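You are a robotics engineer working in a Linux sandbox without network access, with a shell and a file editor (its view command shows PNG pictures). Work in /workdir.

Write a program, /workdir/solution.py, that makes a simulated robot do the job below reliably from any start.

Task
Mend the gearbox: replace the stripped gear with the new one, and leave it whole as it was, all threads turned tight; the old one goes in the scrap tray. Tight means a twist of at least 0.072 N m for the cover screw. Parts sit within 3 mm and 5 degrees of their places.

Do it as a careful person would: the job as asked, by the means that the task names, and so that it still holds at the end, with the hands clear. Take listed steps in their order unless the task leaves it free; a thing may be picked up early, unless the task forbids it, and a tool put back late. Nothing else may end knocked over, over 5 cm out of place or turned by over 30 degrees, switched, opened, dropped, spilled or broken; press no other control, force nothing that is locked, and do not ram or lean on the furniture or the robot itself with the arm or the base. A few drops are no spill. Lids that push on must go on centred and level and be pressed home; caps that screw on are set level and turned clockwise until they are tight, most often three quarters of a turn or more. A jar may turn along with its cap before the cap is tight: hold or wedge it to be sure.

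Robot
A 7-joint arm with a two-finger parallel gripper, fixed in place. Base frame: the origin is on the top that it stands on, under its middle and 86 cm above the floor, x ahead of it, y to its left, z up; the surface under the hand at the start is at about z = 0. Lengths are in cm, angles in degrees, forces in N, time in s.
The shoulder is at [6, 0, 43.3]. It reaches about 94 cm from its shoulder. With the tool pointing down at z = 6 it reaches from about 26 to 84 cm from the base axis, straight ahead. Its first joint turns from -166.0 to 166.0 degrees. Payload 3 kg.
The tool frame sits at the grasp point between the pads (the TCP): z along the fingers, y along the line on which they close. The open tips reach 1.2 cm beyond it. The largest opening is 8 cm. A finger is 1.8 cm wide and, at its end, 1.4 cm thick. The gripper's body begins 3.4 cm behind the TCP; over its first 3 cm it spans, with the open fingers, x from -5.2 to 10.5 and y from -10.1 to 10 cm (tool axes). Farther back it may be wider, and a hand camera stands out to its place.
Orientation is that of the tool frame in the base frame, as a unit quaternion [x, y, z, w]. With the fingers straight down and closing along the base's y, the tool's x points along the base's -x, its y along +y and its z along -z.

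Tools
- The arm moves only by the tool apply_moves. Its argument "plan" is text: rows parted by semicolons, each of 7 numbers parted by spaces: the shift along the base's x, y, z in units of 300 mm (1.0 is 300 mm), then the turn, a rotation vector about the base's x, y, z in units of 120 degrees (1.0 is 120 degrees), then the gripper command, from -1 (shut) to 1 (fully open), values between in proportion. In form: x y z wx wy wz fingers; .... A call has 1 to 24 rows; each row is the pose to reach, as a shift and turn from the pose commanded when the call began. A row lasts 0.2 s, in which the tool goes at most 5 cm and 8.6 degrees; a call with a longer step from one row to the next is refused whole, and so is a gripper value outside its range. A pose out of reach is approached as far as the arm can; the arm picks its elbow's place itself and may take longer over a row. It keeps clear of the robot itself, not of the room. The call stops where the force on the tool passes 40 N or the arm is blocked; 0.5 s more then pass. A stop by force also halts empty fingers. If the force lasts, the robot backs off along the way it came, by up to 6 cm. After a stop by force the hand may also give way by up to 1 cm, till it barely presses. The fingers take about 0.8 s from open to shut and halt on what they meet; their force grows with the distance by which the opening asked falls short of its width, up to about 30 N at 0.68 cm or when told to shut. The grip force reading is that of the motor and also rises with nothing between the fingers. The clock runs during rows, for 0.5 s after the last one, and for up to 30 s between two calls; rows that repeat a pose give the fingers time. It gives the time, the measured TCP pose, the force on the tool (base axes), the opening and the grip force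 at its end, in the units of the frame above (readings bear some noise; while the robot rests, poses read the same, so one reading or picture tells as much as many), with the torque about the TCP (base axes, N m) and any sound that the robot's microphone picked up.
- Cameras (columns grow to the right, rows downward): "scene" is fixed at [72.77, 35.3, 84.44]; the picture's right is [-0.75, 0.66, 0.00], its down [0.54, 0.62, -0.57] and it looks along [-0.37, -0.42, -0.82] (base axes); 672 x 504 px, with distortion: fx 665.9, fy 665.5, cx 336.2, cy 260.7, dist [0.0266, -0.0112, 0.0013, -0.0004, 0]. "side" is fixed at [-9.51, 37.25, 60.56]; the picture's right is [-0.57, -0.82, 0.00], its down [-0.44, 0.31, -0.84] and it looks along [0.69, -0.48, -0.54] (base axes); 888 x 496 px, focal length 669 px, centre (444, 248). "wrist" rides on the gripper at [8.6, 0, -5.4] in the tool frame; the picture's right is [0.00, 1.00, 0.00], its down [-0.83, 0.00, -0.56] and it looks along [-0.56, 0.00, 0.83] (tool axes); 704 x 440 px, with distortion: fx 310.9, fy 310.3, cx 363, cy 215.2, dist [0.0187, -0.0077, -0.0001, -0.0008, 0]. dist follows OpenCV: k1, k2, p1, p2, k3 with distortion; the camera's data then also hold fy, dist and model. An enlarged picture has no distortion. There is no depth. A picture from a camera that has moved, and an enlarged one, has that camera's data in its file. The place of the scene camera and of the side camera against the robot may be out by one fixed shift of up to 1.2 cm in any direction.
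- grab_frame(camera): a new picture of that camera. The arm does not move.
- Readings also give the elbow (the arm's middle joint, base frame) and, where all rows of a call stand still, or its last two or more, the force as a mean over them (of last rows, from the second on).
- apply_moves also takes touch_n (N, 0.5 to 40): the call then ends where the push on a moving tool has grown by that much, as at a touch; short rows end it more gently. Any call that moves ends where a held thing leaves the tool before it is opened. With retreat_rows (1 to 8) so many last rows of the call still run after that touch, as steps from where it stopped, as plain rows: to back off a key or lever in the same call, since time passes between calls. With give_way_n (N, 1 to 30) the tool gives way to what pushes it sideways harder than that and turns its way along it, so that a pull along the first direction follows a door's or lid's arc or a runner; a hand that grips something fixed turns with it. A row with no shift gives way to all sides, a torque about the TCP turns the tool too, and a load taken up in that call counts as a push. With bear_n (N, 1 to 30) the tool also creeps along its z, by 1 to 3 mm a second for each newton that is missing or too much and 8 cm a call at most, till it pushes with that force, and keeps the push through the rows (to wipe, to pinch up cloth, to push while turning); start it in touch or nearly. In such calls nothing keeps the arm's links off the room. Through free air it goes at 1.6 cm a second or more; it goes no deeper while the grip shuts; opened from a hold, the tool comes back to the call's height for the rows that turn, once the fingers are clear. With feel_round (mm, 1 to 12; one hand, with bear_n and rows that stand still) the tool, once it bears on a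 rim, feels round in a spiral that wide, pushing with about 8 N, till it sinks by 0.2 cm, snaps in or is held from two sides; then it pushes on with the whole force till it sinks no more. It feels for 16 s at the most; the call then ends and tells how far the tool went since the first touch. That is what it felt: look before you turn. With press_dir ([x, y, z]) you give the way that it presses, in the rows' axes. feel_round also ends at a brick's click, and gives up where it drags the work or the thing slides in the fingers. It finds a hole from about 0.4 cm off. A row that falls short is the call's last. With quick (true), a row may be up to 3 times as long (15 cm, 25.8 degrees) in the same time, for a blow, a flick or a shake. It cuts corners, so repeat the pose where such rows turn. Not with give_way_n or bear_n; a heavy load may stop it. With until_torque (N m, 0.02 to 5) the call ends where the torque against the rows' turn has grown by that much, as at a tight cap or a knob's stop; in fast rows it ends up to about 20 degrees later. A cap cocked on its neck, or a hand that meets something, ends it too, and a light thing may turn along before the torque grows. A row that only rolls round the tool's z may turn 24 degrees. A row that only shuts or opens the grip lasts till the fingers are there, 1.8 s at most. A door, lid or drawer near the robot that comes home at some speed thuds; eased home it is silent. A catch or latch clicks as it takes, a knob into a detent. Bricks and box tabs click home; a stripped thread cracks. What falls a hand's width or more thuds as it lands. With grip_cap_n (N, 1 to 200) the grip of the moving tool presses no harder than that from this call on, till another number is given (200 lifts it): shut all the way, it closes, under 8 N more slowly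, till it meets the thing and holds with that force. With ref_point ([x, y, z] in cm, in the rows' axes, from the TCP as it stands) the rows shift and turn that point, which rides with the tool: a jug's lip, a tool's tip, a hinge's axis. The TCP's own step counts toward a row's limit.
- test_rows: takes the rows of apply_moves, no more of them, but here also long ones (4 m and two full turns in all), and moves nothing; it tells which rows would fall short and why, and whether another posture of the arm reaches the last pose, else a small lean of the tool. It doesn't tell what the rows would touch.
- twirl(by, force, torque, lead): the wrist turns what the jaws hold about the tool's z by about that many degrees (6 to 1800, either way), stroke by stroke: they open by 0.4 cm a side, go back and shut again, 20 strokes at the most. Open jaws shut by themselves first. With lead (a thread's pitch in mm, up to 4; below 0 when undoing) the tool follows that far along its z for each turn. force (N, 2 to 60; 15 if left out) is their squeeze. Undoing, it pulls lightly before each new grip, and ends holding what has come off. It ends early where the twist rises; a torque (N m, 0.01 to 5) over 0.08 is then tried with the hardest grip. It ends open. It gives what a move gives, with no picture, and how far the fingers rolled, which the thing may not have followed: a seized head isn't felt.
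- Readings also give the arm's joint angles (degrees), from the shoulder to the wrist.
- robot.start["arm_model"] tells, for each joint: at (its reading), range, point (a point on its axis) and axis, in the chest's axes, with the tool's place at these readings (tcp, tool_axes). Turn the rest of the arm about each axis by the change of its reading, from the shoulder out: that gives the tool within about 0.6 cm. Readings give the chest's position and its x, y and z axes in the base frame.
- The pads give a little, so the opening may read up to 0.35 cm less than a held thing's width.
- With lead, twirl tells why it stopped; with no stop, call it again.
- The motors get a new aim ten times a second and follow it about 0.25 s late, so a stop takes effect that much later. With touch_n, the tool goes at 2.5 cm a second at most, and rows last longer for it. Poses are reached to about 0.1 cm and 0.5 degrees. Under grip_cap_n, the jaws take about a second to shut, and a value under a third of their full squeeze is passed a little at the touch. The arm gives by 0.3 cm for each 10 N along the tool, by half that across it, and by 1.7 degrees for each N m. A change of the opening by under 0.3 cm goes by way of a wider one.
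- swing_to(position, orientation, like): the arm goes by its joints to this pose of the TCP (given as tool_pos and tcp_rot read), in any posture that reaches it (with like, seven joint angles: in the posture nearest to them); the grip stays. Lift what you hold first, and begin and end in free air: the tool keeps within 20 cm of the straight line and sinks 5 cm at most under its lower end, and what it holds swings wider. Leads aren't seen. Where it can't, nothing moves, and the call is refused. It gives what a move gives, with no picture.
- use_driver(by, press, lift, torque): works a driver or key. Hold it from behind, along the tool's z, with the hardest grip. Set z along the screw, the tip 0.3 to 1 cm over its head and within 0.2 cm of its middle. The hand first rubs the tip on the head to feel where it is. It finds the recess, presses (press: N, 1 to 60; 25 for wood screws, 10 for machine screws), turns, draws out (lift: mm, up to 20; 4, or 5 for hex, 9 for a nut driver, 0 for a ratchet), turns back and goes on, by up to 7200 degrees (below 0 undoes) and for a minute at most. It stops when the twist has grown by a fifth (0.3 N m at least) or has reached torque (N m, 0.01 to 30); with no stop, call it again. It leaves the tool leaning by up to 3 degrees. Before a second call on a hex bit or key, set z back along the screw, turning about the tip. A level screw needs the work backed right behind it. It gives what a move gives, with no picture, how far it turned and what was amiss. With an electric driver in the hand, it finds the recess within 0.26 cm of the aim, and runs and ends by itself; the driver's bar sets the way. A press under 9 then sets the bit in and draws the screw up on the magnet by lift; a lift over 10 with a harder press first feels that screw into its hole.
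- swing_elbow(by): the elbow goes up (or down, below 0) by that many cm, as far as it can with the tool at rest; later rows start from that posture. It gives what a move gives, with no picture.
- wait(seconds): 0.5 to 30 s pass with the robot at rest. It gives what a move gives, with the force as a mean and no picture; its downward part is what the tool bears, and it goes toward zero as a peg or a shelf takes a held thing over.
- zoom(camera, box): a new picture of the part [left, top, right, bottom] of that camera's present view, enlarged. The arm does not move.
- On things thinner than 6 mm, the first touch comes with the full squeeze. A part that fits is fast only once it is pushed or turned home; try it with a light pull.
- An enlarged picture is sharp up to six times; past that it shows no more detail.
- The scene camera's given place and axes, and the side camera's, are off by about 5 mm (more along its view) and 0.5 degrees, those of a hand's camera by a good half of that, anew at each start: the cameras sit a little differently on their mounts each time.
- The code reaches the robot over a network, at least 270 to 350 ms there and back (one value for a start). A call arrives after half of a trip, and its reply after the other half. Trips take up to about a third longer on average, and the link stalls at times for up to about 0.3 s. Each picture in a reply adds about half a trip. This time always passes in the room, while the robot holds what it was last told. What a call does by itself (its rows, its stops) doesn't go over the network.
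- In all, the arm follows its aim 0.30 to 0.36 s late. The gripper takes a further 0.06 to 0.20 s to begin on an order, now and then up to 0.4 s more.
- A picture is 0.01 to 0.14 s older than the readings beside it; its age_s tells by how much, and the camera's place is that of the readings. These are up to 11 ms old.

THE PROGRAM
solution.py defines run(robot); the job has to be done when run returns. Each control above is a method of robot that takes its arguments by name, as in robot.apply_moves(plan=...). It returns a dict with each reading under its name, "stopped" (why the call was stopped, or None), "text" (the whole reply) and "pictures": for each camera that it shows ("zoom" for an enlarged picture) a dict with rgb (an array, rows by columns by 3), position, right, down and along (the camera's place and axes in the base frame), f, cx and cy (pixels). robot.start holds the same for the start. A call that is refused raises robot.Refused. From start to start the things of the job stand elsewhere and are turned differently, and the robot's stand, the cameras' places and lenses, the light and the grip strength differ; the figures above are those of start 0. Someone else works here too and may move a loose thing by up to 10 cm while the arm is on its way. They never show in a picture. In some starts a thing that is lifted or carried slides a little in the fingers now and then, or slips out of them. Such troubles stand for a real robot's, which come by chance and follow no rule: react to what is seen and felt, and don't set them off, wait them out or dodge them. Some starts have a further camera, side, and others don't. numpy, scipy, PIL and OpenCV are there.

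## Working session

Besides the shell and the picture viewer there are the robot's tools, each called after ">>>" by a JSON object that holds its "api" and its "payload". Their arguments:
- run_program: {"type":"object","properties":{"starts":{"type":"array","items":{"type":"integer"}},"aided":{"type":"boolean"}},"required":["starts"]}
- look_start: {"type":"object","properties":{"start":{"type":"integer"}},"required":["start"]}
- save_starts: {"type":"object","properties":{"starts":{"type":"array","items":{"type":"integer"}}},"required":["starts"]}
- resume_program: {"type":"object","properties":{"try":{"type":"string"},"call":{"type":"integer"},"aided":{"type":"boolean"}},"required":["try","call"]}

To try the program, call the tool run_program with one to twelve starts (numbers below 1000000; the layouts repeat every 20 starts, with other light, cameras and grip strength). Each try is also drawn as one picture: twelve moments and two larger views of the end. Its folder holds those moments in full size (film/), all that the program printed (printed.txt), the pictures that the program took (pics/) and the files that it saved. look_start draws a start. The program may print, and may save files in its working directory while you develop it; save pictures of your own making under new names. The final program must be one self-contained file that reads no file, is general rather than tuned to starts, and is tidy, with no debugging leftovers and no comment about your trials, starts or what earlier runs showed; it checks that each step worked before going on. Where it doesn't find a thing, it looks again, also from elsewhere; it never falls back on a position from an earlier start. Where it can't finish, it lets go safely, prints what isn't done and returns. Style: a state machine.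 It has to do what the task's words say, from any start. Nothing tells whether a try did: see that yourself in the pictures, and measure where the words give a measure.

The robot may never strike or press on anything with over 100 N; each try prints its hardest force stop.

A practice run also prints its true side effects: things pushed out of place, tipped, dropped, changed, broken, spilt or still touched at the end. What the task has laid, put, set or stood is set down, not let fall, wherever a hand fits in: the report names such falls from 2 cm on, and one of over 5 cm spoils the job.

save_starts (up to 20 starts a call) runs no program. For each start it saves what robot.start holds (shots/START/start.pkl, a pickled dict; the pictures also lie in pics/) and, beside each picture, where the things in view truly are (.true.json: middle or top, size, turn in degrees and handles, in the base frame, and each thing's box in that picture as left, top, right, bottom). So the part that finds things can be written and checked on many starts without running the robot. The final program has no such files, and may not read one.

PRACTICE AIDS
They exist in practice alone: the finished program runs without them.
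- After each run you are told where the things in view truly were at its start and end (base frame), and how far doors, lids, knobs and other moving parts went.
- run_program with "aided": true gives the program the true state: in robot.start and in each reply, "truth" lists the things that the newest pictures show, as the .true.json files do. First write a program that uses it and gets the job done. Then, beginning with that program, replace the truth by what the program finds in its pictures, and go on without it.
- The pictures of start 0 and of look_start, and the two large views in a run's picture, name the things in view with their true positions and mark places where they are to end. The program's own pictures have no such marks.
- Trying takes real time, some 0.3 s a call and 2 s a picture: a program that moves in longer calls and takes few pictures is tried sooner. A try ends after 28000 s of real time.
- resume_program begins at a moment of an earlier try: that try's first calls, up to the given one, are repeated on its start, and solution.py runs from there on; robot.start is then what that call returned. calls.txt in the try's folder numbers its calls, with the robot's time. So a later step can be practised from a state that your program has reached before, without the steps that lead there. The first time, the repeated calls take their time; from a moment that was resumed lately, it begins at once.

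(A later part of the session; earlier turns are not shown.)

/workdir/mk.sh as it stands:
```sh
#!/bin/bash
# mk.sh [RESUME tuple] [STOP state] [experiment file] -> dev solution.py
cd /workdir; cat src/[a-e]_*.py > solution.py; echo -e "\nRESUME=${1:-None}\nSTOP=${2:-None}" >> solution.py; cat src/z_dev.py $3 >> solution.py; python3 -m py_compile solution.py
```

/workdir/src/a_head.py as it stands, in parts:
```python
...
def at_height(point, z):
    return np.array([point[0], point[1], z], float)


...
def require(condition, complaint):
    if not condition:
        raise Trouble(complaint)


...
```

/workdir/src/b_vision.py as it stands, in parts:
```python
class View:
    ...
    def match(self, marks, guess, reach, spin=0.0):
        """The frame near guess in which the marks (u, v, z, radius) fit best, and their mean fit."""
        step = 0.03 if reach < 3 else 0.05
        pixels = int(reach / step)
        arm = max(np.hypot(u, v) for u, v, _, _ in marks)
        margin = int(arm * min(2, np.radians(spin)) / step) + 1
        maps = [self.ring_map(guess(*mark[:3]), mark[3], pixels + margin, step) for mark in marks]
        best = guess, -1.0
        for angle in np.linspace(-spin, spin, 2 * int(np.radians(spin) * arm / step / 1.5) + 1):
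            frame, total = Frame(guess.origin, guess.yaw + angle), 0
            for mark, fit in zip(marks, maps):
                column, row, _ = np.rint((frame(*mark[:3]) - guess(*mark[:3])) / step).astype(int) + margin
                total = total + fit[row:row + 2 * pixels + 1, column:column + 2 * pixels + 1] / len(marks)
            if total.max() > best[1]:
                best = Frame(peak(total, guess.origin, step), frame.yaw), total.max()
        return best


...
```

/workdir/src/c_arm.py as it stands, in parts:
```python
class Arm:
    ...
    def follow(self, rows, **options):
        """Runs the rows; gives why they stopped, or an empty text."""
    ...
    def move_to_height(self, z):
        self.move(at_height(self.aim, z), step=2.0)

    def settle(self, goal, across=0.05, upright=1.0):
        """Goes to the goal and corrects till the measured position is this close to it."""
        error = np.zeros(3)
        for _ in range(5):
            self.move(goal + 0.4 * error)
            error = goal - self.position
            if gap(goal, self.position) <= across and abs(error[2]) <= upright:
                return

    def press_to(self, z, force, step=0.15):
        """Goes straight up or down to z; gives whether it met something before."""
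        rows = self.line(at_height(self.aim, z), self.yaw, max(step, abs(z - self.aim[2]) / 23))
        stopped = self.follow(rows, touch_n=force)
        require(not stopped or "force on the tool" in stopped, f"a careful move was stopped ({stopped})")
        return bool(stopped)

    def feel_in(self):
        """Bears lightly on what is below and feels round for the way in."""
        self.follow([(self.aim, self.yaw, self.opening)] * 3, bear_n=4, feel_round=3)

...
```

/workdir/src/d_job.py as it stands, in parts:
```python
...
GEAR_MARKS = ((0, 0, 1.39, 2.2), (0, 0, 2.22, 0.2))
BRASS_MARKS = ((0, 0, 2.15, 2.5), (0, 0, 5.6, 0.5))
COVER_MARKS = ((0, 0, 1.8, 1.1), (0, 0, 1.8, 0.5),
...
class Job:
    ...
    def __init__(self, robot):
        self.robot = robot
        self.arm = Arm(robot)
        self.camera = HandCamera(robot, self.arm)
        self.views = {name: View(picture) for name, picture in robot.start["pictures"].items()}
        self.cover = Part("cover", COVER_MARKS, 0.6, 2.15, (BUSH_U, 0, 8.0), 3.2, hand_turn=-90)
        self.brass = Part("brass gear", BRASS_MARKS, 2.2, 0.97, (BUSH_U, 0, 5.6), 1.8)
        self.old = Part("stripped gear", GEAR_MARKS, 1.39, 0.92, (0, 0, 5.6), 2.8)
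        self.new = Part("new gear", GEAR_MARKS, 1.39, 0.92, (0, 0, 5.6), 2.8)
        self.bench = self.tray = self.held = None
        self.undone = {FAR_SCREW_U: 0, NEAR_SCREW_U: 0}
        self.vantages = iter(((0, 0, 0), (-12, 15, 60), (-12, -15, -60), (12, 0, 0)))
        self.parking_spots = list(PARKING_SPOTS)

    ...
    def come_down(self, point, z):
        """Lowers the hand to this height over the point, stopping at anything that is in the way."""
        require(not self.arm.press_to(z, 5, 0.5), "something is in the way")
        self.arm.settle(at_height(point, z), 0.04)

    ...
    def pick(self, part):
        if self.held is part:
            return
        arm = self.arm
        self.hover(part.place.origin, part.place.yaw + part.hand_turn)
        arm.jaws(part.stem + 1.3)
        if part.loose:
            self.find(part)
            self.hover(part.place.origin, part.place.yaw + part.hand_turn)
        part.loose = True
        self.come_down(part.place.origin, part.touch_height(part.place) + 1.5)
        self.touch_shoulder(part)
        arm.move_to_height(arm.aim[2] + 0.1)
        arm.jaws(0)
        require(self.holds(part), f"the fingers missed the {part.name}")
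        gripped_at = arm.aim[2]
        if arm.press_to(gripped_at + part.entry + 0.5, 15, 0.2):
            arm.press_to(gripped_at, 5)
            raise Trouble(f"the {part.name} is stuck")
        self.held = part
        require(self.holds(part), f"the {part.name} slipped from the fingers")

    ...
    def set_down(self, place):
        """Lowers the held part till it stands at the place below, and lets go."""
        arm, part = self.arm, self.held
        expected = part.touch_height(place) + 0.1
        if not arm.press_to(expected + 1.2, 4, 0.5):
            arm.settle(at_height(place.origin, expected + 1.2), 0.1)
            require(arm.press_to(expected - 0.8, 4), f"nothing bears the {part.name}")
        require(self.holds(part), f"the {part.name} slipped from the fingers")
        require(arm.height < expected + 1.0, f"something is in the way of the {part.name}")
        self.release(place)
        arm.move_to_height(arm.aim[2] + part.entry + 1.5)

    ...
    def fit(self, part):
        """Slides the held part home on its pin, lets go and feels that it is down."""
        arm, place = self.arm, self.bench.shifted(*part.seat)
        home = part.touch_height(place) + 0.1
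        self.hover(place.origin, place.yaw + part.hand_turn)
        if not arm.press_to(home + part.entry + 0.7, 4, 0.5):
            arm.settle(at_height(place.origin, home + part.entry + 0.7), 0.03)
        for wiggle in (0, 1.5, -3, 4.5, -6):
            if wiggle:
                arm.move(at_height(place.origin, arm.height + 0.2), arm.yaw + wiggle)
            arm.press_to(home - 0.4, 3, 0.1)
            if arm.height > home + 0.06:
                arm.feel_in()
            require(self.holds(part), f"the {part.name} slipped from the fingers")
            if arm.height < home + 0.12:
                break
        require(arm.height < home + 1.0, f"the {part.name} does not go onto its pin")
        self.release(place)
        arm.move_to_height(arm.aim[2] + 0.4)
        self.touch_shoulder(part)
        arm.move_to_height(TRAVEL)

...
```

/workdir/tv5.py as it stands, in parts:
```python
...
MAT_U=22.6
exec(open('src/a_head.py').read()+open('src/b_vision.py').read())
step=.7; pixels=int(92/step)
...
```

```bash
cd /workdir && grep -h feel_round runs/023_start*/log.txt | cut -c1-330; for k in 7 8; do grep -v '^     truth' runs/023_start$k/log.txt | grep '^==' | tr '\n' ';'; echo; done; grep -v '^     truth' runs/023_start7/log.txt | sed -n '/== fit the new/,/== tighten the far/p' | cut -c1-150 | grep -v '^  [0-9]* [0-9.]* apply  ' | head -40
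```

```text
  267 563.2 apply {'bear_n': 4, 'feel_round': 3} [ 0.01 -0.02  8.31] y-0 j7 -57 el29 F [0.9, 1.7, -0.2] T 0.01 w 0.94 30.40 stopped in row 3: it sank and bears again, or is held from two sides {'the tool went since the first touch': [-0.06, 0.0, 0.0]}
  272 571.9 apply {'bear_n': 4, 'feel_round': 3} [-0.02  0.05  8.35] y-0 j7 -20 el12 F [0.6, -1.4, -0.1] T -0.04 w 0.91 34.20 stopped in row 3: it sank and bears again, or is held from two sides {'the tool went since the first touch': [0.02, 0.0, -2.7]}
  298 628.5 apply {'bear_n': 4, 'feel_round': 3} [-3.19 -0.01  9.02] y0 j7 -18 el9 F [-0.9, -0.6, 0.9] T 0.04 w 0.96 33.70 stopped in row 3: it sank and bears again, or is held from two sides {'the tool went since the first touch': [-0.01, -0.18, -1.8]}
  284 586.2 apply {'bear_n': 4, 'feel_round': 3} [ 0.03 -0.    8.34] y0 j7 -79 el36 F [0.5, 0.5, 0.1] T 0.03 w 0.89 33.60 stopped in row 3: it sank and bears again, or is held from two sides {'the tool went since the first touch': [0.04, 0.0, -1.9]}
  308 651.3 apply {'bear_n': 4, 'feel_round': 3} [-3.17 -0.03  9.03] y-0 j7 -83 el33 F [-0.9, 0.1, 1.3] T -0.01 w 0.94 34.10 stopped in row 3: it sank and bears again, or is held from two sides {'the tool went since the first touch': [-0.01, -0.02, 0.0]}
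== find the gearbox call 0;== undo the far screw call 9;== undo the near screw call 92;== lift the cover call 181;== lay the cover aside call 195;== lift the brass gear call 202;== park the brass gear call 215;== lift the stripped gear call 222;== scrap the stripped gear call 235;== fetch the new gear call 251;== fit the new gear call 262;== fetch the brass gear call 276;== fit the brass gear call 288;== fetch the cover call 302;== fit the cover call 315;== tighten the far screw call 328;== tighten the near screw call 450;
== find the gearbox call 0;== undo the far screw call 9;== undo the near screw call 95;== lift the cover call 181;== lift the cover call 196;== lay the cover aside call 211;== lift the brass gear call 219;== park the brass gear call 230;== lift the stripped gear call 237;== scrap the stripped gear call 246;== fetch the new gear call 262;== fit the new gear call 276;== fetch the brass gear call 288;== fit the brass gear call 302;== fetch the cover call 312;== fit the cover call 326;== tighten the far screw call 339;== tighten the near screw call 466;
== fit the new gear call 262
  265 556.1 apply {'touch_n': 4} [ 0.04 -0.05 11.77] y-0 j7 -19 el13 F [0.2, -0.4, -0.3] T 0.01 w 0.91 34.20  
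  271 566.0 apply {'touch_n': 3} [-0.    0.06 11.08] y-0 j7 -19 el13 F [0.1, 0.0, 0.4] T 0.00 w 0.91 33.90 stopped in row 7: the force on the tool cha
  272 571.9 apply {'bear_n': 4, 'feel_round': 3} [-0.02  0.05  8.35] y-0 j7 -20 el12 F [0.6, -1.4, -0.1] T -0.04 w 0.91 34.20 stopped in row 3: it san
  275 577.7 apply {'touch_n': 3} [0.05 0.02 8.22] y-0 j7 -20 el12 F [0.2, -0.1, -0.2] T 0.01 w 2.19 0.10 stopped in row 6: the force on the tool chang
== fetch the brass gear call 276
  279 zoom {'camera': 'wrist'}
find brass gear 0.62 [ 0.03 -0.06  0.  ] -5.00
  281 590.6 apply {'touch_n': 5} [13.08 11.98  4.83] y-5 j7 2 el17 F [-0.1, 0.1, -0.3] T 0.01 w 2.19 0.10  
  285 598.6 apply {'touch_n': 3} [13.04 11.88  3.32] y-5 j7 3 el16 F [-1.1, 0.8, 0.5] T -0.01 w 2.19 0.10 stopped in row 14: the force on the tool cha
  288 605.3 apply {'touch_n': 15} [13.07 11.87  5.72] y-5 j7 3 el16 F [-0.1, 0.1, -1.4] T -0.01 w 0.96 33.70  
== fit the brass gear call 288
  291 612.4 apply {'touch_n': 4} [-3.15  0.   11.63] y0 j7 -18 el10 F [-0.2, -0.1, -1.6] T 0.01 w 0.96 33.80  
  297 622.4 apply {'touch_n': 3} [-3.01  0.   10.82] y0 j7 -18 el10 F [-0.1, 0.5, 0.5] T 0.01 w 0.96 34.20 stopped in row 9: the force on the tool cha
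  298 628.5 apply {'bear_n': 4, 'feel_round': 3} [-3.19 -0.01  9.02] y0 j7 -18 el9 F [-0.9, -0.6, 0.9] T 0.04 w 0.96 33.70 stopped in row 3: it sank a
  301 633.9 apply {'touch_n': 3} [-3.19 -0.02  8.93] y0 j7 -18 el9 F [-0.7, -0.6, 0.3] T 0.01 w 2.26 0.30 stopped in row 6: the force on the tool chan
== fetch the cover call 302
  305 zoom {'camera': 'wrist'}
find cover 0.55 [-0.03 -0.18  0.  ] 0.00
  307 648.2 apply {'touch_n': 5} [19.36 -5.61  5.09] y-90 j7 73 el29 F [-0.3, 0.3, -0.5] T 0.03 w 3.46 0.10  
  312 657.5 apply {'touch_n': 3} [19.52 -5.58  3.64] y-90 j7 73 el29 F [0.3, 0.6, 0.1] T -0.01 w 3.45 0.30 stopped in row 13: the force on the tool ch
  315 665.8 apply {'touch_n': 15} [19.55 -5.49  7.5 ] y-90 j7 72 el29 F [0.3, 0.2, -0.4] T -0.02 w 2.15 33.90  
== fit the cover call 315
  318 672.1 apply {'touch_n': 4} [-3.05 -0.1  13.83] y-90 j7 63 el19 F [-0.8, 0.5, -0.9] T 0.00 w 2.15 34.20  
  324 684.8 apply {'touch_n': 3} [-3.12  0.06  9.97] y-90 j7 60 el18 F [-0.4, 0.6, 0.0] T -0.03 w 2.15 33.70 stopped in row 23: the force on the tool 
  327 690.0 apply {'touch_n': 3} [-3.06  0.09  9.83] y-90 j7 60 el18 F [-0.2, -0.5, 0.4] T 0.01 w 3.43 0.10 stopped in row 6: the force on the tool ch
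== tighten the far screw call 328
```

```bash
cd /workdir && python3 - <<'E'
import re
def sub(f,a,b,n=1):
    s=open(f).read(); assert a in s,(f,a); open(f,'w').write(s.replace(a,b))
sub('src/b_vision.py',"""        for angle in np.linspace(-spin, spin, 2 * int(np.radians(spin) * arm / step / 1.5) + 1):
""","""        count = int(np.radians(spin) * arm / step / 1.5)
        for angle in np.arange(-count, count + 1) * spin / max(count, 1):
""")
D='src/d_job.py'
sub(D,'BRASS_MARKS, 2.2, 0.97,','BRASS_MARKS, 2.1, 0.97,')
sub(D,'((0, 0, 2.15, 2.5)','((0, 0, 2.1, 2.5)')
sub(D,"self.arm.settle(at_height(point, z), 0.04)","self.arm.settle(at_height(point, z), 0.12)")
sub(D,"""        part.loose = True
        self.come_down""","""        part.loose = part is not self.cover or part.loose
        self.come_down""")
sub(D,"""        if arm.press_to(gripped_at + part.entry + 0.5, 15, 0.2):
""","""        if all(arm.press_to(gripped_at + part.entry + 0.5, 15, 0.25) for _ in range(3)):
""")
sub(D,"        self.held = part\n","        self.held, part.loose = part, True\n")
sub(D,"arm.height < expected + 1.0,","arm.height < expected + part.marks[1][2] - part.shoulder,")
sub(D,"home + part.entry + 0.7), 0.03)","home + part.entry + 0.7), 0.07)")
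sub(D,"""            if arm.height > home + 0.06:
                arm.feel_in()
""","""            on_pin = arm.height < home + 0.06 or arm.feel_in()
""")
sub(D,"""            if arm.height < home + 0.12:
                break
        require(arm.height < home + 1.0, f"the {part.name} does not go onto its pin")
""","""            if on_pin:
                break
        require(on_pin, f"the {part.name} does not go onto its pin")
""")
sub(D,"""        arm.move_to_height(arm.aim[2] + 0.4)
""","""        arm.move_to_height(home + 0.4)
""")
sub('src/c_arm.py','''feels round for the way in."""
        self.follow([(self.aim, self.yaw, self.opening)] * 3, bear_n=4, feel_round=3)''','''feels round for the way in; gives whether it found that."""
        return "it sank" in self.follow([(self.aim, self.yaw, self.opening)] * 3, bear_n=4, feel_round=3)''')
sub('src/c_arm.py',"for _ in range(5):","for _ in range(4):")
E
./mk.sh None "'fit the cover'"
```

```text
(no output)
```

>>> {"api": "run_program", "payload": {"starts": [21,22,23,24,25,26,29,30,31,32,33,35], "aided": true}}

```text
start 21: the program ran to its end; ended at 634 s after 303 calls; force stops 0; side effects: none; picture: runs/025_start21/film.png
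truly, at the start (base frame, cm): black gear middle [53.7, -4.9, 6.4], turned 180.0 degrees; new gear middle [69.9, -0.4, 1.5], turned 180.0 degrees; brass output gear middle [47.8, -4.9, 8.4], turned 180.0 degrees; gearbox cover middle [50.9, -4.9, 8.9], turned 180.0 degrees; cover screw middle [58.2, -4.9, 8.2], turned 180.0 degrees; cover screw middle [43.6, -4.9, 8.2], turned 180.0 degrees; stripped gear middle [50.9, -4.9, 6.7], turned 180.0 degrees; scrap tray top [26.8, -8.7, 0.4], turned 172.0 degrees; leaflet middle [44.1, -34.7, 13.3], turned 163.0 degrees; black wall adapter middle [65.0, -55.3, 17.0], turned 180.0 degrees; scrap tray middle [26.8, -8.7, 1.3], turned 172.0 degrees; outlet box middle [65.0, -59.9, 14.0], turned 180.0 degrees
truly, at the end (base frame, cm): black gear middle [53.7, -4.9, 6.4], turned 180.0 degrees; new gear middle [50.9, -4.9, 6.7], turned 180.0 degrees; brass output gear middle [47.8, -4.9, 8.4], turned 179.0 degrees; gearbox cover middle [50.9, -4.9, 8.9], turned 180.0 degrees; cover screw middle [58.2, -4.9, 8.7], turned -145.0 degrees; cover screw middle [43.6, -4.9, 8.7], turned -129.0 degrees; stripped gear middle [28.8, -9.3, 1.5], turned 100.0 degrees; scrap tray top [26.8, -8.7, 0.4], turned 172.0 degrees; leaflet middle [44.1, -34.7, 13.3], turned 163.0 degrees; scrap tray middle [26.8, -8.7, 1.3], turned 172.0 degrees
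The gearbox is mended.

start 22: the program ran to its end; ended at 667 s after 315 calls; force stops 0; side effects: none; picture: runs/025_start22/film.png
truly, at the start (base frame, cm): black gear middle [53.7, -4.9, 6.4], turned 180.0 degrees; new gear middle [69.9, -0.4, 1.5], turned 180.0 degrees; brass output gear middle [47.8, -4.9, 8.4], turned 180.0 degrees; gearbox cover middle [50.9, -4.9, 8.9], turned 180.0 degrees; cover screw middle [58.2, -4.9, 8.2], turned -180.0 degrees; cover screw middle [43.6, -4.9, 8.2], turned -180.0 degrees; stripped gear middle [50.9, -4.9, 6.7], turned 180.0 degrees; scrap tray top [30.8, -13.6, 0.4], turned 171.0 degrees; cross screwdriver middle [29.2, 0.2, 1.5], turned -163.0 degrees
truly, at the end (base frame, cm): black gear middle [53.7, -4.9, 6.4], turned 180.0 degrees; new gear middle [50.9, -4.9, 6.7], turned -180.0 degrees; brass output gear middle [47.8, -4.9, 8.4], turned -179.0 degrees; gearbox cover middle [50.9, -4.9, 8.9], turned 180.0 degrees; cover screw middle [58.2, -4.9, 8.7], turned -146.0 degrees; cover screw middle [43.6, -4.9, 8.7], turned -139.0 degrees; stripped gear middle [28.6, -12.8, 1.5], turned 94.0 degrees; scrap tray top [30.8, -13.6, 0.4], turned 171.0 degrees; leaflet middle [46.7, -32.2, 13.3], turned 178.0 degrees; cross screwdriver middle [29.2, 0.2, 1.5], turned -163.0 degrees; scrap tray middle [30.8, -13.6, 1.3], turned 171.0 degrees
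Trouble: a move was stopped (stopped in row 1: the held thing left the tool; the commanded pose is now the measured one).
Trouble: a move was stopped (stopped in row 6: the held thing left the tool; the commanded pose is now the measured one).
The gearbox is mended.

start 23: the program ran to its end; ended at 657 s after 309 calls; force stops 0; side effects: none; picture: runs/025_start23/film.png
truly, at the start (base frame, cm): black gear middle [48.7, -4.9, 6.4], turned 180.0 degrees; new gear middle [64.9, -0.4, 1.5], turned 180.0 degrees; brass output gear middle [42.8, -4.9, 8.4], turned 180.0 degrees; gearbox cover middle [45.9, -4.9, 8.9], turned 180.0 degrees; cover screw middle [53.2, -4.9, 8.2], turned 180.0 degrees; cover screw middle [38.6, -4.9, 8.2], turned 180.0 degrees; stripped gear middle [45.9, -4.9, 6.7], turned 180.0 degrees; scrap tray top [26.0, -7.8, 0.4], turned -180.0 degrees; leaflet middle [56.2, -30.4, 13.3], turned 177.0 degrees; scrap tray middle [26.0, -7.8, 1.3], turned -180.0 degrees; cross screwdriver middle [22.9, 2.7, 1.5], turned 170.0 degrees
truly, at the end (base frame, cm): black gear middle [48.7, -4.9, 6.4], turned 180.0 degrees; new gear middle [45.9, -4.9, 6.7], turned -174.0 degrees; brass output gear middle [42.8, -4.9, 8.4], turned -178.0 degrees; gearbox cover middle [45.9, -4.9, 8.9], turned 180.0 degrees; cover screw middle [53.2, -4.9, 8.7], turned -147.0 degrees; cover screw middle [38.6, -4.9, 8.7], turned -146.0 degrees; stripped gear middle [23.7, -7.5, 1.5], turned -5.0 degrees; scrap tray top [26.0, -7.8, 0.4], turned -180.0 degrees; leaflet middle [56.2, -30.4, 13.3], turned 177.0 degrees; scrap tray middle [26.0, -7.8, 1.3], turned -180.0 degrees; cross screwdriver middle [22.9, 2.7, 1.5], turned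 170.0 degrees
Trouble: a move was stopped (stopped in row 1: the held thing left the tool; the commanded pose is now the measured one).
The gearbox is mended.

start 24: the program ran to its end; ended at 644 s after 292 calls; force stops 0; side effects: none; picture: runs/025_start24/film.png
truly, at the start (base frame, cm): black gear middle [53.7, -4.9, 6.4], turned 180.0 degrees; new gear middle [69.9, -0.4, 1.5], turned 180.0 degrees; brass output gear middle [47.8, -4.9, 8.4], turned 180.0 degrees; gearbox cover middle [50.9, -4.9, 8.9], turned 180.0 degrees; cover screw middle [58.2, -4.9, 8.2], turned 180.0 degrees; cover screw middle [43.6, -4.9, 8.2], turned 180.0 degrees; stripped gear middle [50.9, -4.9, 6.7], turned 180.0 degrees; scrap tray top [29.9, -8.4, 0.4], turned 168.0 degrees; cross screwdriver middle [23.2, 3.7, 1.5], turned -176.0 degrees; scrap tray middle [29.9, -8.4, 1.3], turned 168.0 degrees
truly, at the end (base frame, cm): black gear middle [53.7, -4.9, 6.4], turned 180.0 degrees; new gear middle [50.9, -4.9, 6.7], turned 180.0 degrees; brass output gear middle [47.8, -4.9, 8.4], turned -178.0 degrees; gearbox cover middle [50.9, -4.9, 8.9], turned -180.0 degrees; cover screw middle [58.2, -4.9, 8.7], turned -138.0 degrees; cover screw middle [43.6, -4.9, 8.7], turned -143.0 degrees; stripped gear middle [29.8, -8.7, 1.5], turned 74.0 degrees; scrap tray top [29.9, -8.4, 0.4], turned 168.0 degrees; leaflet middle [45.2, -36.6, 13.3], turned -172.0 degrees; scrap tray middle [29.9, -8.4, 1.3], turned 168.0 degrees
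The gearbox is mended.

start 25: the program ran to its end; ended at 638 s after 301 calls; force stops 0; side effects: none; picture: runs/025_start25/film.png
truly, at the start (base frame, cm): black gear middle [38.7, -4.9, 6.4], turned 180.0 degrees; new gear middle [54.9, -0.4, 1.5], turned 180.0 degrees; brass output gear middle [32.8, -4.9, 8.4], turned 180.0 degrees; gearbox cover middle [35.9, -4.9, 8.9], turned 180.0 degrees; cover screw middle [43.2, -4.9, 8.2], turned 180.0 degrees; cover screw middle [28.6, -4.9, 8.2], turned 180.0 degrees; stripped gear middle [35.9, -4.9, 6.7], turned 180.0 degrees; scrap tray top [23.4, -13.8, 0.4], turned 160.0 degrees; leaflet middle [37.1, -34.9, 13.3], turned 177.0 degrees; black wall adapter middle [50.0, -55.3, 17.0], turned 180.0 degrees; scrap tray middle [23.4, -13.8, 1.3], turned 160.0 degrees; outlet box middle [50.0, -59.9, 14.0], turned 180.0 degrees
truly, at the end (base frame, cm): black gear middle [38.7, -4.9, 6.4], turned 180.0 degrees; new gear middle [35.9, -4.9, 6.7], turned -180.0 degrees; brass output gear middle [32.8, -4.9, 8.4], turned 180.0 degrees; gearbox cover middle [35.8, -4.9, 8.9], turned -180.0 degrees; cover screw middle [43.2, -4.9, 8.7], turned -144.0 degrees; cover screw middle [28.6, -4.9, 8.7], turned -147.0 degrees; stripped gear middle [23.4, -14.2, 1.5], turned 100.0 degrees; scrap tray top [23.4, -13.8, 0.4], turned 160.0 degrees; cross screwdriver middle [23.1, 2.6, 1.5], turned -147.0 degrees; leaflet middle [37.1, -34.9, 13.3], turned 177.0 degrees; scrap tray middle [23.4, -13.8, 1.3], turned 160.0 degrees
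The gearbox is mended.

start 26: the program ran to its end; ended at 627 s after 296 calls; force stops 1, the hardest at 40 N; side effects: none; picture: runs/025_start26/film.png
truly, at the start (base frame, cm): black gear middle [48.7, -4.9, 6.4], turned 180.0 degrees; new gear middle [64.9, -0.4, 1.5], turned 180.0 degrees; brass output gear middle [42.8, -4.9, 8.4], turned 180.0 degrees; gearbox cover middle [45.9, -4.9, 8.9], turned 180.0 degrees; cover screw middle [53.2, -4.9, 8.2], turned -180.0 degrees; cover screw middle [38.6, -4.9, 8.2], turned -180.0 degrees; stripped gear middle [45.9, -4.9, 6.7], turned 180.0 degrees; scrap tray top [24.5, -10.9, 0.4], turned 180.0 degrees; leaflet middle [38.9, -27.8, 13.3], turned -178.0 degrees; scrap tray middle [24.5, -10.9, 1.3], turned 180.0 degrees; black tool tray middle [1.6, -32.5, 3.0], turned 180.0 degrees
truly, at the end (base frame, cm): black gear middle [48.7, -4.9, 6.4], turned 180.0 degrees; new gear middle [45.9, -4.9, 6.7], turned -180.0 degrees; brass output gear middle [42.8, -4.9, 8.4], turned 180.0 degrees; gearbox cover middle [45.9, -4.9, 8.9], turned 180.0 degrees; cover screw middle [53.2, -4.9, 8.7], turned -158.0 degrees; cover screw middle [38.6, -4.9, 8.7], turned -146.0 degrees; stripped gear middle [26.4, -11.1, 1.5], turned 102.0 degrees; scrap tray top [24.5, -10.9, 0.4], turned 180.0 degrees; leaflet middle [38.9, -27.8, 13.3], turned -178.0 degrees; scrap tray middle [24.5, -10.9, 1.3], turned 180.0 degrees; cross screwdriver middle [22.8, 1.6, 1.5], turned -154.0 degrees
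The gearbox is mended.

start 29: the program ran to its end; ended at 646 s after 299 calls; force stops 0; side effects: none; picture: runs/025_start29/film.png
truly, at the start (base frame, cm): black gear middle [4.9, 58.7, 6.4], turned -90.0 degrees; new gear middle [0.4, 74.9, 1.5], turned -90.0 degrees; brass output gear middle [4.9, 52.8, 8.4], turned -90.0 degrees; gearbox cover middle [4.9, 55.9, 8.9], turned -90.0 degrees; cover screw middle [4.9, 63.2, 8.2], turned -90.0 degrees; cover screw middle [4.9, 48.6, 8.2], turned -90.0 degrees; stripped gear middle [4.9, 55.9, 6.7], turned -90.0 degrees; scrap tray top [9.5, 36.4, 0.4], turned -72.0 degrees; leaflet middle [29.0, 61.6, 13.3], turned -95.0 degrees; scrap tray middle [9.5, 36.4, 1.3], turned -72.0 degrees; black tool tray middle [32.5, 11.6, 3.0], turned -90.0 degrees; black wall adapter middle [55.3, 70.0, 17.0], turned -90.0 degrees
truly, at the end (base frame, cm): black gear middle [4.9, 58.7, 6.4], turned -90.0 degrees; new gear middle [4.9, 55.9, 6.7], turned -90.0 degrees; brass output gear middle [4.9, 52.8, 8.4], turned -91.0 degrees; gearbox cover middle [4.9, 55.9, 8.9], turned -90.0 degrees; cover screw middle [4.9, 63.2, 8.7], turned -60.0 degrees; cover screw middle [4.9, 48.6, 8.7], turned -51.0 degrees; stripped gear middle [10.6, 34.3, 1.5], turned 178.0 degrees; scrap tray top [9.5, 36.4, 0.4], turned -72.0 degrees; leaflet middle [29.0, 61.6, 13.3], turned -95.0 degrees; cross screwdriver middle [-10.4, 42.1, 1.5], turned -87.0 degrees; scrap tray middle [9.5, 36.4, 1.3], turned -72.0 degrees
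The gearbox is mended.

start 30: the program ran to its end; ended at 588 s after 284 calls; force stops 0; side effects: none; picture: runs/025_start30/film.png
truly, at the start (base frame, cm): black gear middle [4.9, 58.7, 6.4], turned -90.0 degrees; new gear middle [0.4, 74.9, 1.5], turned -90.0 degrees; brass output gear middle [4.9, 52.8, 8.4], turned -90.0 degrees; gearbox cover middle [4.9, 55.9, 8.9], turned -90.0 degrees; cover screw middle [4.9, 63.2, 8.2], turned -90.0 degrees; cover screw middle [4.9, 48.6, 8.2], turned -90.0 degrees; stripped gear middle [4.9, 55.9, 6.7], turned -90.0 degrees; scrap tray top [9.7, 30.3, 0.4], turned -59.0 degrees; black tool tray middle [32.5, 11.6, 3.0], turned -90.0 degrees; leaflet middle [36.4, 52.0, 13.3], turned -104.0 degrees; orange desoldering pump middle [33.5, 6.6, 1.5], turned -82.0 degrees; scrap tray middle [9.7, 30.3, 1.3], turned -59.0 degrees
truly, at the end (base frame, cm): black gear middle [4.9, 58.7, 6.4], turned -90.0 degrees; new gear middle [4.9, 55.9, 6.7], turned -90.0 degrees; brass output gear middle [-4.0, 64.9, 2.5], turned -98.0 degrees; gearbox cover middle [10.4, 78.5, 2.7], turned -90.0 degrees; cover screw middle [10.5, 85.9, 2.0], turned -55.0 degrees; cover screw middle [10.4, 71.3, 2.0], turned -65.0 degrees; stripped gear middle [9.1, 32.1, 1.5], turned -175.0 degrees; scrap tray top [9.7, 30.3, 0.4], turned -59.0 degrees; leaflet middle [36.4, 52.0, 13.3], turned -104.0 degrees
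Trouble: the brass gear is not at its height.
Trouble: the brass gear was not found.
Trouble: the brass gear was not found.
Trouble: the brass gear was not found.
Not done: fetch the brass gear, fit the brass gear, fetch the cover, fit the cover, tighten the far screw, tighten the near screw.

start 31: the program ran to its end; ended at 625 s after 290 calls; force stops 0; side effects: none; picture: runs/025_start31/film.png
truly, at the start (base frame, cm): black gear middle [53.7, -4.9, 6.4], turned 180.0 degrees; new gear middle [69.9, -0.4, 1.5], turned 180.0 degrees; brass output gear middle [47.8, -4.9, 8.4], turned 180.0 degrees; gearbox cover middle [50.9, -4.9, 8.9], turned 180.0 degrees; cover screw middle [58.2, -4.9, 8.2], turned 180.0 degrees; cover screw middle [43.6, -4.9, 8.2], turned 180.0 degrees; stripped gear middle [50.9, -4.9, 6.7], turned 180.0 degrees; scrap tray top [32.1, -7.4, 0.4], turned -161.0 degrees; leaflet middle [50.9, -32.3, 13.3], turned -168.0 degrees; scrap tray middle [32.1, -7.4, 1.3], turned -161.0 degrees
truly, at the end (base frame, cm): black gear middle [53.7, -4.9, 6.4], turned 180.0 degrees; new gear middle [50.9, -4.9, 6.7], turned -179.0 degrees; brass output gear middle [47.8, -4.9, 8.4], turned 180.0 degrees; gearbox cover middle [50.9, -4.9, 8.9], turned -179.0 degrees; cover screw middle [58.2, -4.9, 8.7], turned -146.0 degrees; cover screw middle [43.6, -4.9, 8.7], turned -157.0 degrees; stripped gear middle [29.8, -8.3, 1.5], turned 72.0 degrees; scrap tray top [32.1, -7.4, 0.4], turned -161.0 degrees; cross screwdriver middle [40.5, 5.2, 1.5], turned -180.0 degrees; leaflet middle [50.9, -32.3, 13.3], turned -168.0 degrees; scrap tray middle [32.1, -7.4, 1.3], turned -161.0 degrees
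The gearbox is mended.

start 32: the program ran to its end; ended at 648 s after 294 calls; force stops 0; side effects: none; picture: runs/025_start32/film.png
truly, at the start (base frame, cm): black gear middle [58.7, -4.9, 6.4], turned 180.0 degrees; new gear middle [74.9, -0.4, 1.5], turned 180.0 degrees; brass output gear middle [52.8, -4.9, 8.4], turned 180.0 degrees; gearbox cover middle [55.9, -4.9, 8.9], turned 180.0 degrees; cover screw middle [63.2, -4.9, 8.2], turned -180.0 degrees; cover screw middle [48.6, -4.9, 8.2], turned -180.0 degrees; stripped gear middle [55.9, -4.9, 6.7], turned 180.0 degrees; scrap tray top [39.3, -10.5, 0.4], turned -2.0 degrees; black tool tray middle [11.6, -32.5, 3.0], turned 180.0 degrees; orange desoldering pump middle [6.6, -33.5, 1.5], turned -172.0 degrees; scrap tray middle [39.3, -10.5, 1.3], turned -2.0 degrees
truly, at the end (base frame, cm): black gear middle [58.7, -4.9, 6.4], turned 180.0 degrees; new gear middle [55.9, -4.9, 6.7], turned 180.0 degrees; brass output gear middle [52.8, -4.9, 8.4], turned 180.0 degrees; gearbox cover middle [55.9, -4.9, 8.9], turned 180.0 degrees; cover screw middle [63.2, -4.9, 8.7], turned -140.0 degrees; cover screw middle [48.6, -4.9, 8.7], turned -142.0 degrees; stripped gear middle [36.9, -10.4, 1.5], turned 85.0 degrees; scrap tray top [39.3, -10.5, 0.4], turned -2.0 degrees; leaflet middle [62.9, -28.8, 13.3], turned 177.0 degrees; scrap tray middle [39.3, -10.5, 1.3], turned -2.0 degrees; cross screwdriver middle [34.2, 9.3, 1.5], turned 171.0 degrees
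The gearbox is mended.

start 33: the program ran to its end; ended at 551 s after 273 calls; force stops 0; side effects: none; picture: runs/025_start33/film.png
truly, at the start (base frame, cm): black gear middle [48.7, -4.9, 6.4], turned 180.0 degrees; new gear middle [64.9, -0.4, 1.5], turned 180.0 degrees; brass output gear middle [42.8, -4.9, 8.4], turned 180.0 degrees; gearbox cover middle [45.9, -4.9, 8.9], turned 180.0 degrees; cover screw middle [53.2, -4.9, 8.2], turned 180.0 degrees; cover screw middle [38.6, -4.9, 8.2], turned 180.0 degrees; stripped gear middle [45.9, -4.9, 6.7], turned 180.0 degrees; scrap tray top [24.8, -10.1, 0.4], turned 141.0 degrees; leaflet middle [55.9, -27.1, 13.3], turned 177.0 degrees; scrap tray middle [24.8, -10.1, 1.3], turned 141.0 degrees; black tool tray middle [1.6, -32.5, 3.0], turned 180.0 degrees
truly, at the end (base frame, cm): black gear middle [48.7, -4.9, 6.4], turned 180.0 degrees; new gear middle [45.9, -4.9, 6.7], turned -180.0 degrees; brass output gear middle [52.0, 10.9, 2.5], turned -175.0 degrees; gearbox cover middle [68.6, -10.4, 2.7], turned -180.0 degrees; cover screw middle [75.9, -10.4, 2.0], turned -142.0 degrees; cover screw middle [61.3, -10.4, 2.0], turned -142.0 degrees; stripped gear middle [26.8, -11.3, 1.5], turned 99.0 degrees; scrap tray top [24.8, -10.1, 0.4], turned 141.0 degrees; leaflet middle [55.9, -27.1, 13.3], turned 177.0 degrees; scrap tray middle [24.8, -10.1, 1.3], turned 141.0 degrees; cross screwdriver middle [25.3, 10.4, 1.5], turned 173.0 degrees
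Trouble: the brass gear is not at its height.
Trouble: the brass gear was not found.
Trouble: the brass gear was not found.
Trouble: the brass gear was not found.
Not done: fetch the brass gear, fit the brass gear, fetch the cover, fit the cover, tighten the far screw, tighten the near screw.

start 35: the program ran to its end; ended at 566 s after 280 calls; force stops 0; side effects: none; picture: runs/025_start35/film.png
truly, at the start (base frame, cm): black gear middle [4.9, 58.7, 6.4], turned -90.0 degrees; new gear middle [0.4, 74.9, 1.5], turned -90.0 degrees; brass output gear middle [4.9, 52.8, 8.4], turned -90.0 degrees; gearbox cover middle [4.9, 55.9, 8.9], turned -90.0 degrees; cover screw middle [4.9, 63.2, 8.2], turned -90.0 degrees; cover screw middle [4.9, 48.6, 8.2], turned -90.0 degrees; stripped gear middle [4.9, 55.9, 6.7], turned -90.0 degrees; scrap tray top [11.3, 34.5, 0.4], turned -100.0 degrees; scrap tray middle [11.3, 34.5, 1.3], turned -100.0 degrees; cross screwdriver middle [-2.3, 28.1, 1.5], turned -89.0 degrees; leaflet middle [31.3, 57.8, 13.3], turned -99.0 degrees
truly, at the end (base frame, cm): black gear middle [4.9, 58.7, 6.4], turned -90.0 degrees; new gear middle [4.9, 55.9, 6.7], turned -90.0 degrees; brass output gear middle [-7.9, 73.5, 2.5], turned -96.0 degrees; gearbox cover middle [10.2, 78.6, 2.7], turned -90.0 degrees; cover screw middle [10.3, 85.9, 2.0], turned -56.0 degrees; cover screw middle [10.3, 71.3, 2.0], turned -55.0 degrees; stripped gear middle [10.6, 32.4, 1.5], turned 178.0 degrees; scrap tray top [11.3, 34.5, 0.4], turned -100.0 degrees; leaflet middle [31.3, 57.8, 13.3], turned -99.0 degrees; scrap tray middle [11.3, 34.5, 1.3], turned -100.0 degrees
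Trouble: the brass gear is not at its height.
Trouble: the brass gear was not found.
Trouble: the brass gear was not found.
Trouble: the brass gear was not found.
Not done: fetch the brass gear, fit the brass gear, fetch the cover, fit the cover, tighten the far screw, tighten the near screw.
```

```bash
cd /workdir
for k in 30 33 35; do echo "## $k"; grep -A9 '== fetch the brass' runs/025_start$k/log.txt | head -10 | cut -c1-170; done; for k in 22 23; do echo "## $k";  grep -B5 -A1 'left the tool' runs/025_start$k/log.txt | grep -v '^!!' | cut -c1-170; done; grep -B3 -A2 'limit' runs/025_start26/log.txt | cut -c1-220
```

```text
## 30
== fetch the brass gear call 259
  260 545.8 apply  [12.85 11.71 14.51] y-0 j7 -2 el16 F [0.7, -0.6, 0.7] T 0.03 w 2.24 0.10  
  261 547.3 apply  [12.86 11.7  14.51] y-0 j7 -2 el16 F [0.0, -0.3, 0.6] T 0.00 w 2.24 0.00  
  262 zoom {'camera': 'wrist'}
find brass gear 0.60 [-0.    0.12  0.  ] 0.00
  263 549.2 apply  [12.93 11.92 14.42] y-0 j7 -2 el16 F [0.1, 0.4, -0.5] T -0.02 w 2.24 0.00  
  264 554.2 apply {'touch_n': 5} [12.95 11.91  4.94] y-0 j7 -2 el16 F [-0.5, 0.1, -0.1] T 0.00 w 2.24 0.20  
     truth brass out [9.  8.9 2.5] y-8 t36
  265 555.6 apply  [12.95 11.92  4.94] y-0 j7 -2 el16 F [-0.6, 0.2, -0.2] T 0.01 w 2.24 0.00  
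  266 559.5 apply {'touch_n': 3} [13.1  12.01  2.72] y-0 j7 -2 el16 F [-0.4, -1.0, 0.8] T 0.01 w 2.24 0.10  
## 33
== fetch the brass gear call 248
  249 510.8 apply  [13.12 12.   14.5 ] y0 j7 -34 el41 F [0.3, 0.5, 0.4] T -0.06 w 2.19 0.00  
  250 512.2 apply  [13.12 11.99 14.51] y0 j7 -34 el41 F [1.0, -0.7, 0.7] T 0.00 w 2.19 0.10  
  251 zoom {'camera': 'wrist'}
find brass gear 0.62 [ 0.   -0.06  0.  ] 0.00
  252 514.1 apply  [13.12 11.99 14.51] y0 j7 -34 el41 F [-0.5, -0.2, -0.6] T 0.02 w 2.19 0.10  
  253 519.0 apply {'touch_n': 5} [13.   11.97  4.9 ] y0 j7 -39 el41 F [0.7, 0.1, 0.1] T -0.04 w 2.19 0.00  
     truth brass out [ 6.1 15.8  2.5] y5 t36
  254 520.4 apply  [12.99 11.97  4.9 ] y0 j7 -39 el41 F [0.0, -0.1, 0.1] T -0.02 w 2.19 0.00  
  255 524.1 apply {'touch_n': 3} [12.97 11.95  2.84] y0 j7 -40 el40 F [0.5, 0.4, 0.7] T -0.01 w 2.19 0.00  
## 35
== fetch the brass gear call 255
  256 525.7 apply  [13.03 12.04 14.57] y-0 j7 -1 el16 F [-0.1, 0.5, 0.4] T -0.01 w 2.21 0.10  
  257 527.0 apply  [13.03 12.02 14.58] y0 j7 -1 el16 F [1.2, 0.4, 0.6] T 0.01 w 2.21 0.10  
  258 zoom {'camera': 'wrist'}
find brass gear 0.70 [-0.06  0.12  0.  ] 0.00
  259 528.8 apply  [13.03 12.02 14.58] y0 j7 -1 el16 F [-0.1, 0.5, -0.2] T 0.01 w 2.21 0.10  
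  260 533.8 apply {'touch_n': 5} [12.93 11.95  4.79] y0 j7 -2 el16 F [0.7, 0.0, 0.7] T 0.00 w 2.21 0.10  
     truth brass out [17.5 12.8  2.5] y-6 t36
  261 535.1 apply  [12.94 11.95  4.79] y0 j7 -2 el16 F [-0.5, 0.2, 0.6] T 0.00 w 2.21 0.00  
  262 538.8 apply {'touch_n': 3} [12.97 12.03  2.78] y-0 j7 -2 el16 F [0.1, 0.2, -0.5] T 0.04 w 2.21 0.10  
## 22
  255 531.1 apply {'touch_n': 15} [13.01 12.02  5.73] y-0 j7 -30 el34 F [0.5, -0.3, -0.6] T 0.01 w 0.96 28.70  
     truth brass out [13.  12.   5.1] y0 t0
== fit the brass gear call 255
  256 533.2 apply  [13.   12.04 14.53] y-0 j7 -26 el34 F [0.1, -0.2, 0.7] T -0.01 w 0.00 21.50  
     truth brass out [13.1 12.1  2.8] y1 t0
  257 534.2 apply  [12.96 12.09 14.44] y-0 j7 -26 el34 F [1.1, 0.6, -0.6] T 0.01 w 0.00 21.80 stopped in row 1: the held thing left the tool 
  258 536.2 apply  [13.   12.08 14.46] y-0 j7 -27 el33 F [0.2, -0.7, 1.1] T 0.00 w 1.01 0.10  
--
  267 554.1 apply  [13.   12.02  3.44] y0 j7 -32 el33 F [0.8, 0.1, -0.6] T -0.03 w 0.94 28.90  
     truth brass out [13.2 12.1  2.8] y0 t0
  268 557.0 apply {'touch_n': 15} [12.98 11.99  5.7 ] y0 j7 -31 el33 F [0.1, -0.4, -1.3] T 0.02 w 0.94 28.80  
     truth brass out [13.2 12.   5.1] y0 t0
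== fit the brass gear call 268
  269 559.5 apply  [13.02 11.98 14.45] y0 j7 -27 el32 F [-0.2, -0.4, -0.2] T 0.02 w 0.00 22.60 stopped in row 6: the held thing left the tool 
     truth brass out [13.3 12.1  2.8] y1 t0
  270 560.8 apply  [13.02 11.98 14.43] y0 j7 -27 el32 F [-0.3, 0.0, -0.3] T 0.00 w 1.00 0.10  
## 23
  263 552.3 apply {'touch_n': 15} [13.02 11.99  5.65] y-0 j7 -38 el40 F [0.0, 0.6, -1.8] T 0.03 w 0.96 29.20  
     truth brass out [13.3 12.   5. ] y1 t0
== fit the brass gear call 263
  264 554.5 apply  [12.94 12.03 14.43] y-0 j7 -33 el39 F [-0.1, -0.6, -0.3] T 0.01 w 0.01 22.80  
     truth brass out [13.3 12.2  2.8] y2 t0
  265 555.5 apply  [12.9  12.06 14.38] y0 j7 -33 el38 F [-0.4, 0.4, -0.3] T -0.02 w 0.01 22.30 stopped in row 1: the held thing left the tool 
  266 557.5 apply  [12.94 12.04 14.39] y-0 j7 -33 el38 F [0.3, -0.2, -0.2] T -0.01 w 1.01 0.10  
  270 563.2 apply  [-3.13  0.01  9.03] y-0 j7 -68 el30 F [1.2, 0.5, -0.2] T -0.01 w 2.27 0.00  
     truth brass out [-3.1 -0.   8.4] y-0 t0
  271 564.6 apply  [-3.13  0.03  9.46] y-0 j7 -67 el30 F [-0.7, 0.5, -0.5] T 0.01 w 2.27 0.10  
  272 566.6 apply {'touch_n': 3} [-3.13  0.01  8.94] y-0 j7 -68 el30 F [-0.1, 0.1, 0.0] T 0.00 w 2.28 0.60 stopped in row 6: the force on the tool passed its limit at 40 N (the readings are from after the stop) 
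  273 568.3 apply  [-3.17  0.07 14.51] y-0 j7 -56 el26 F [-0.4, 0.6, -0.3] T -0.02 w 2.26 0.10  
== fetch the cover call 273
```

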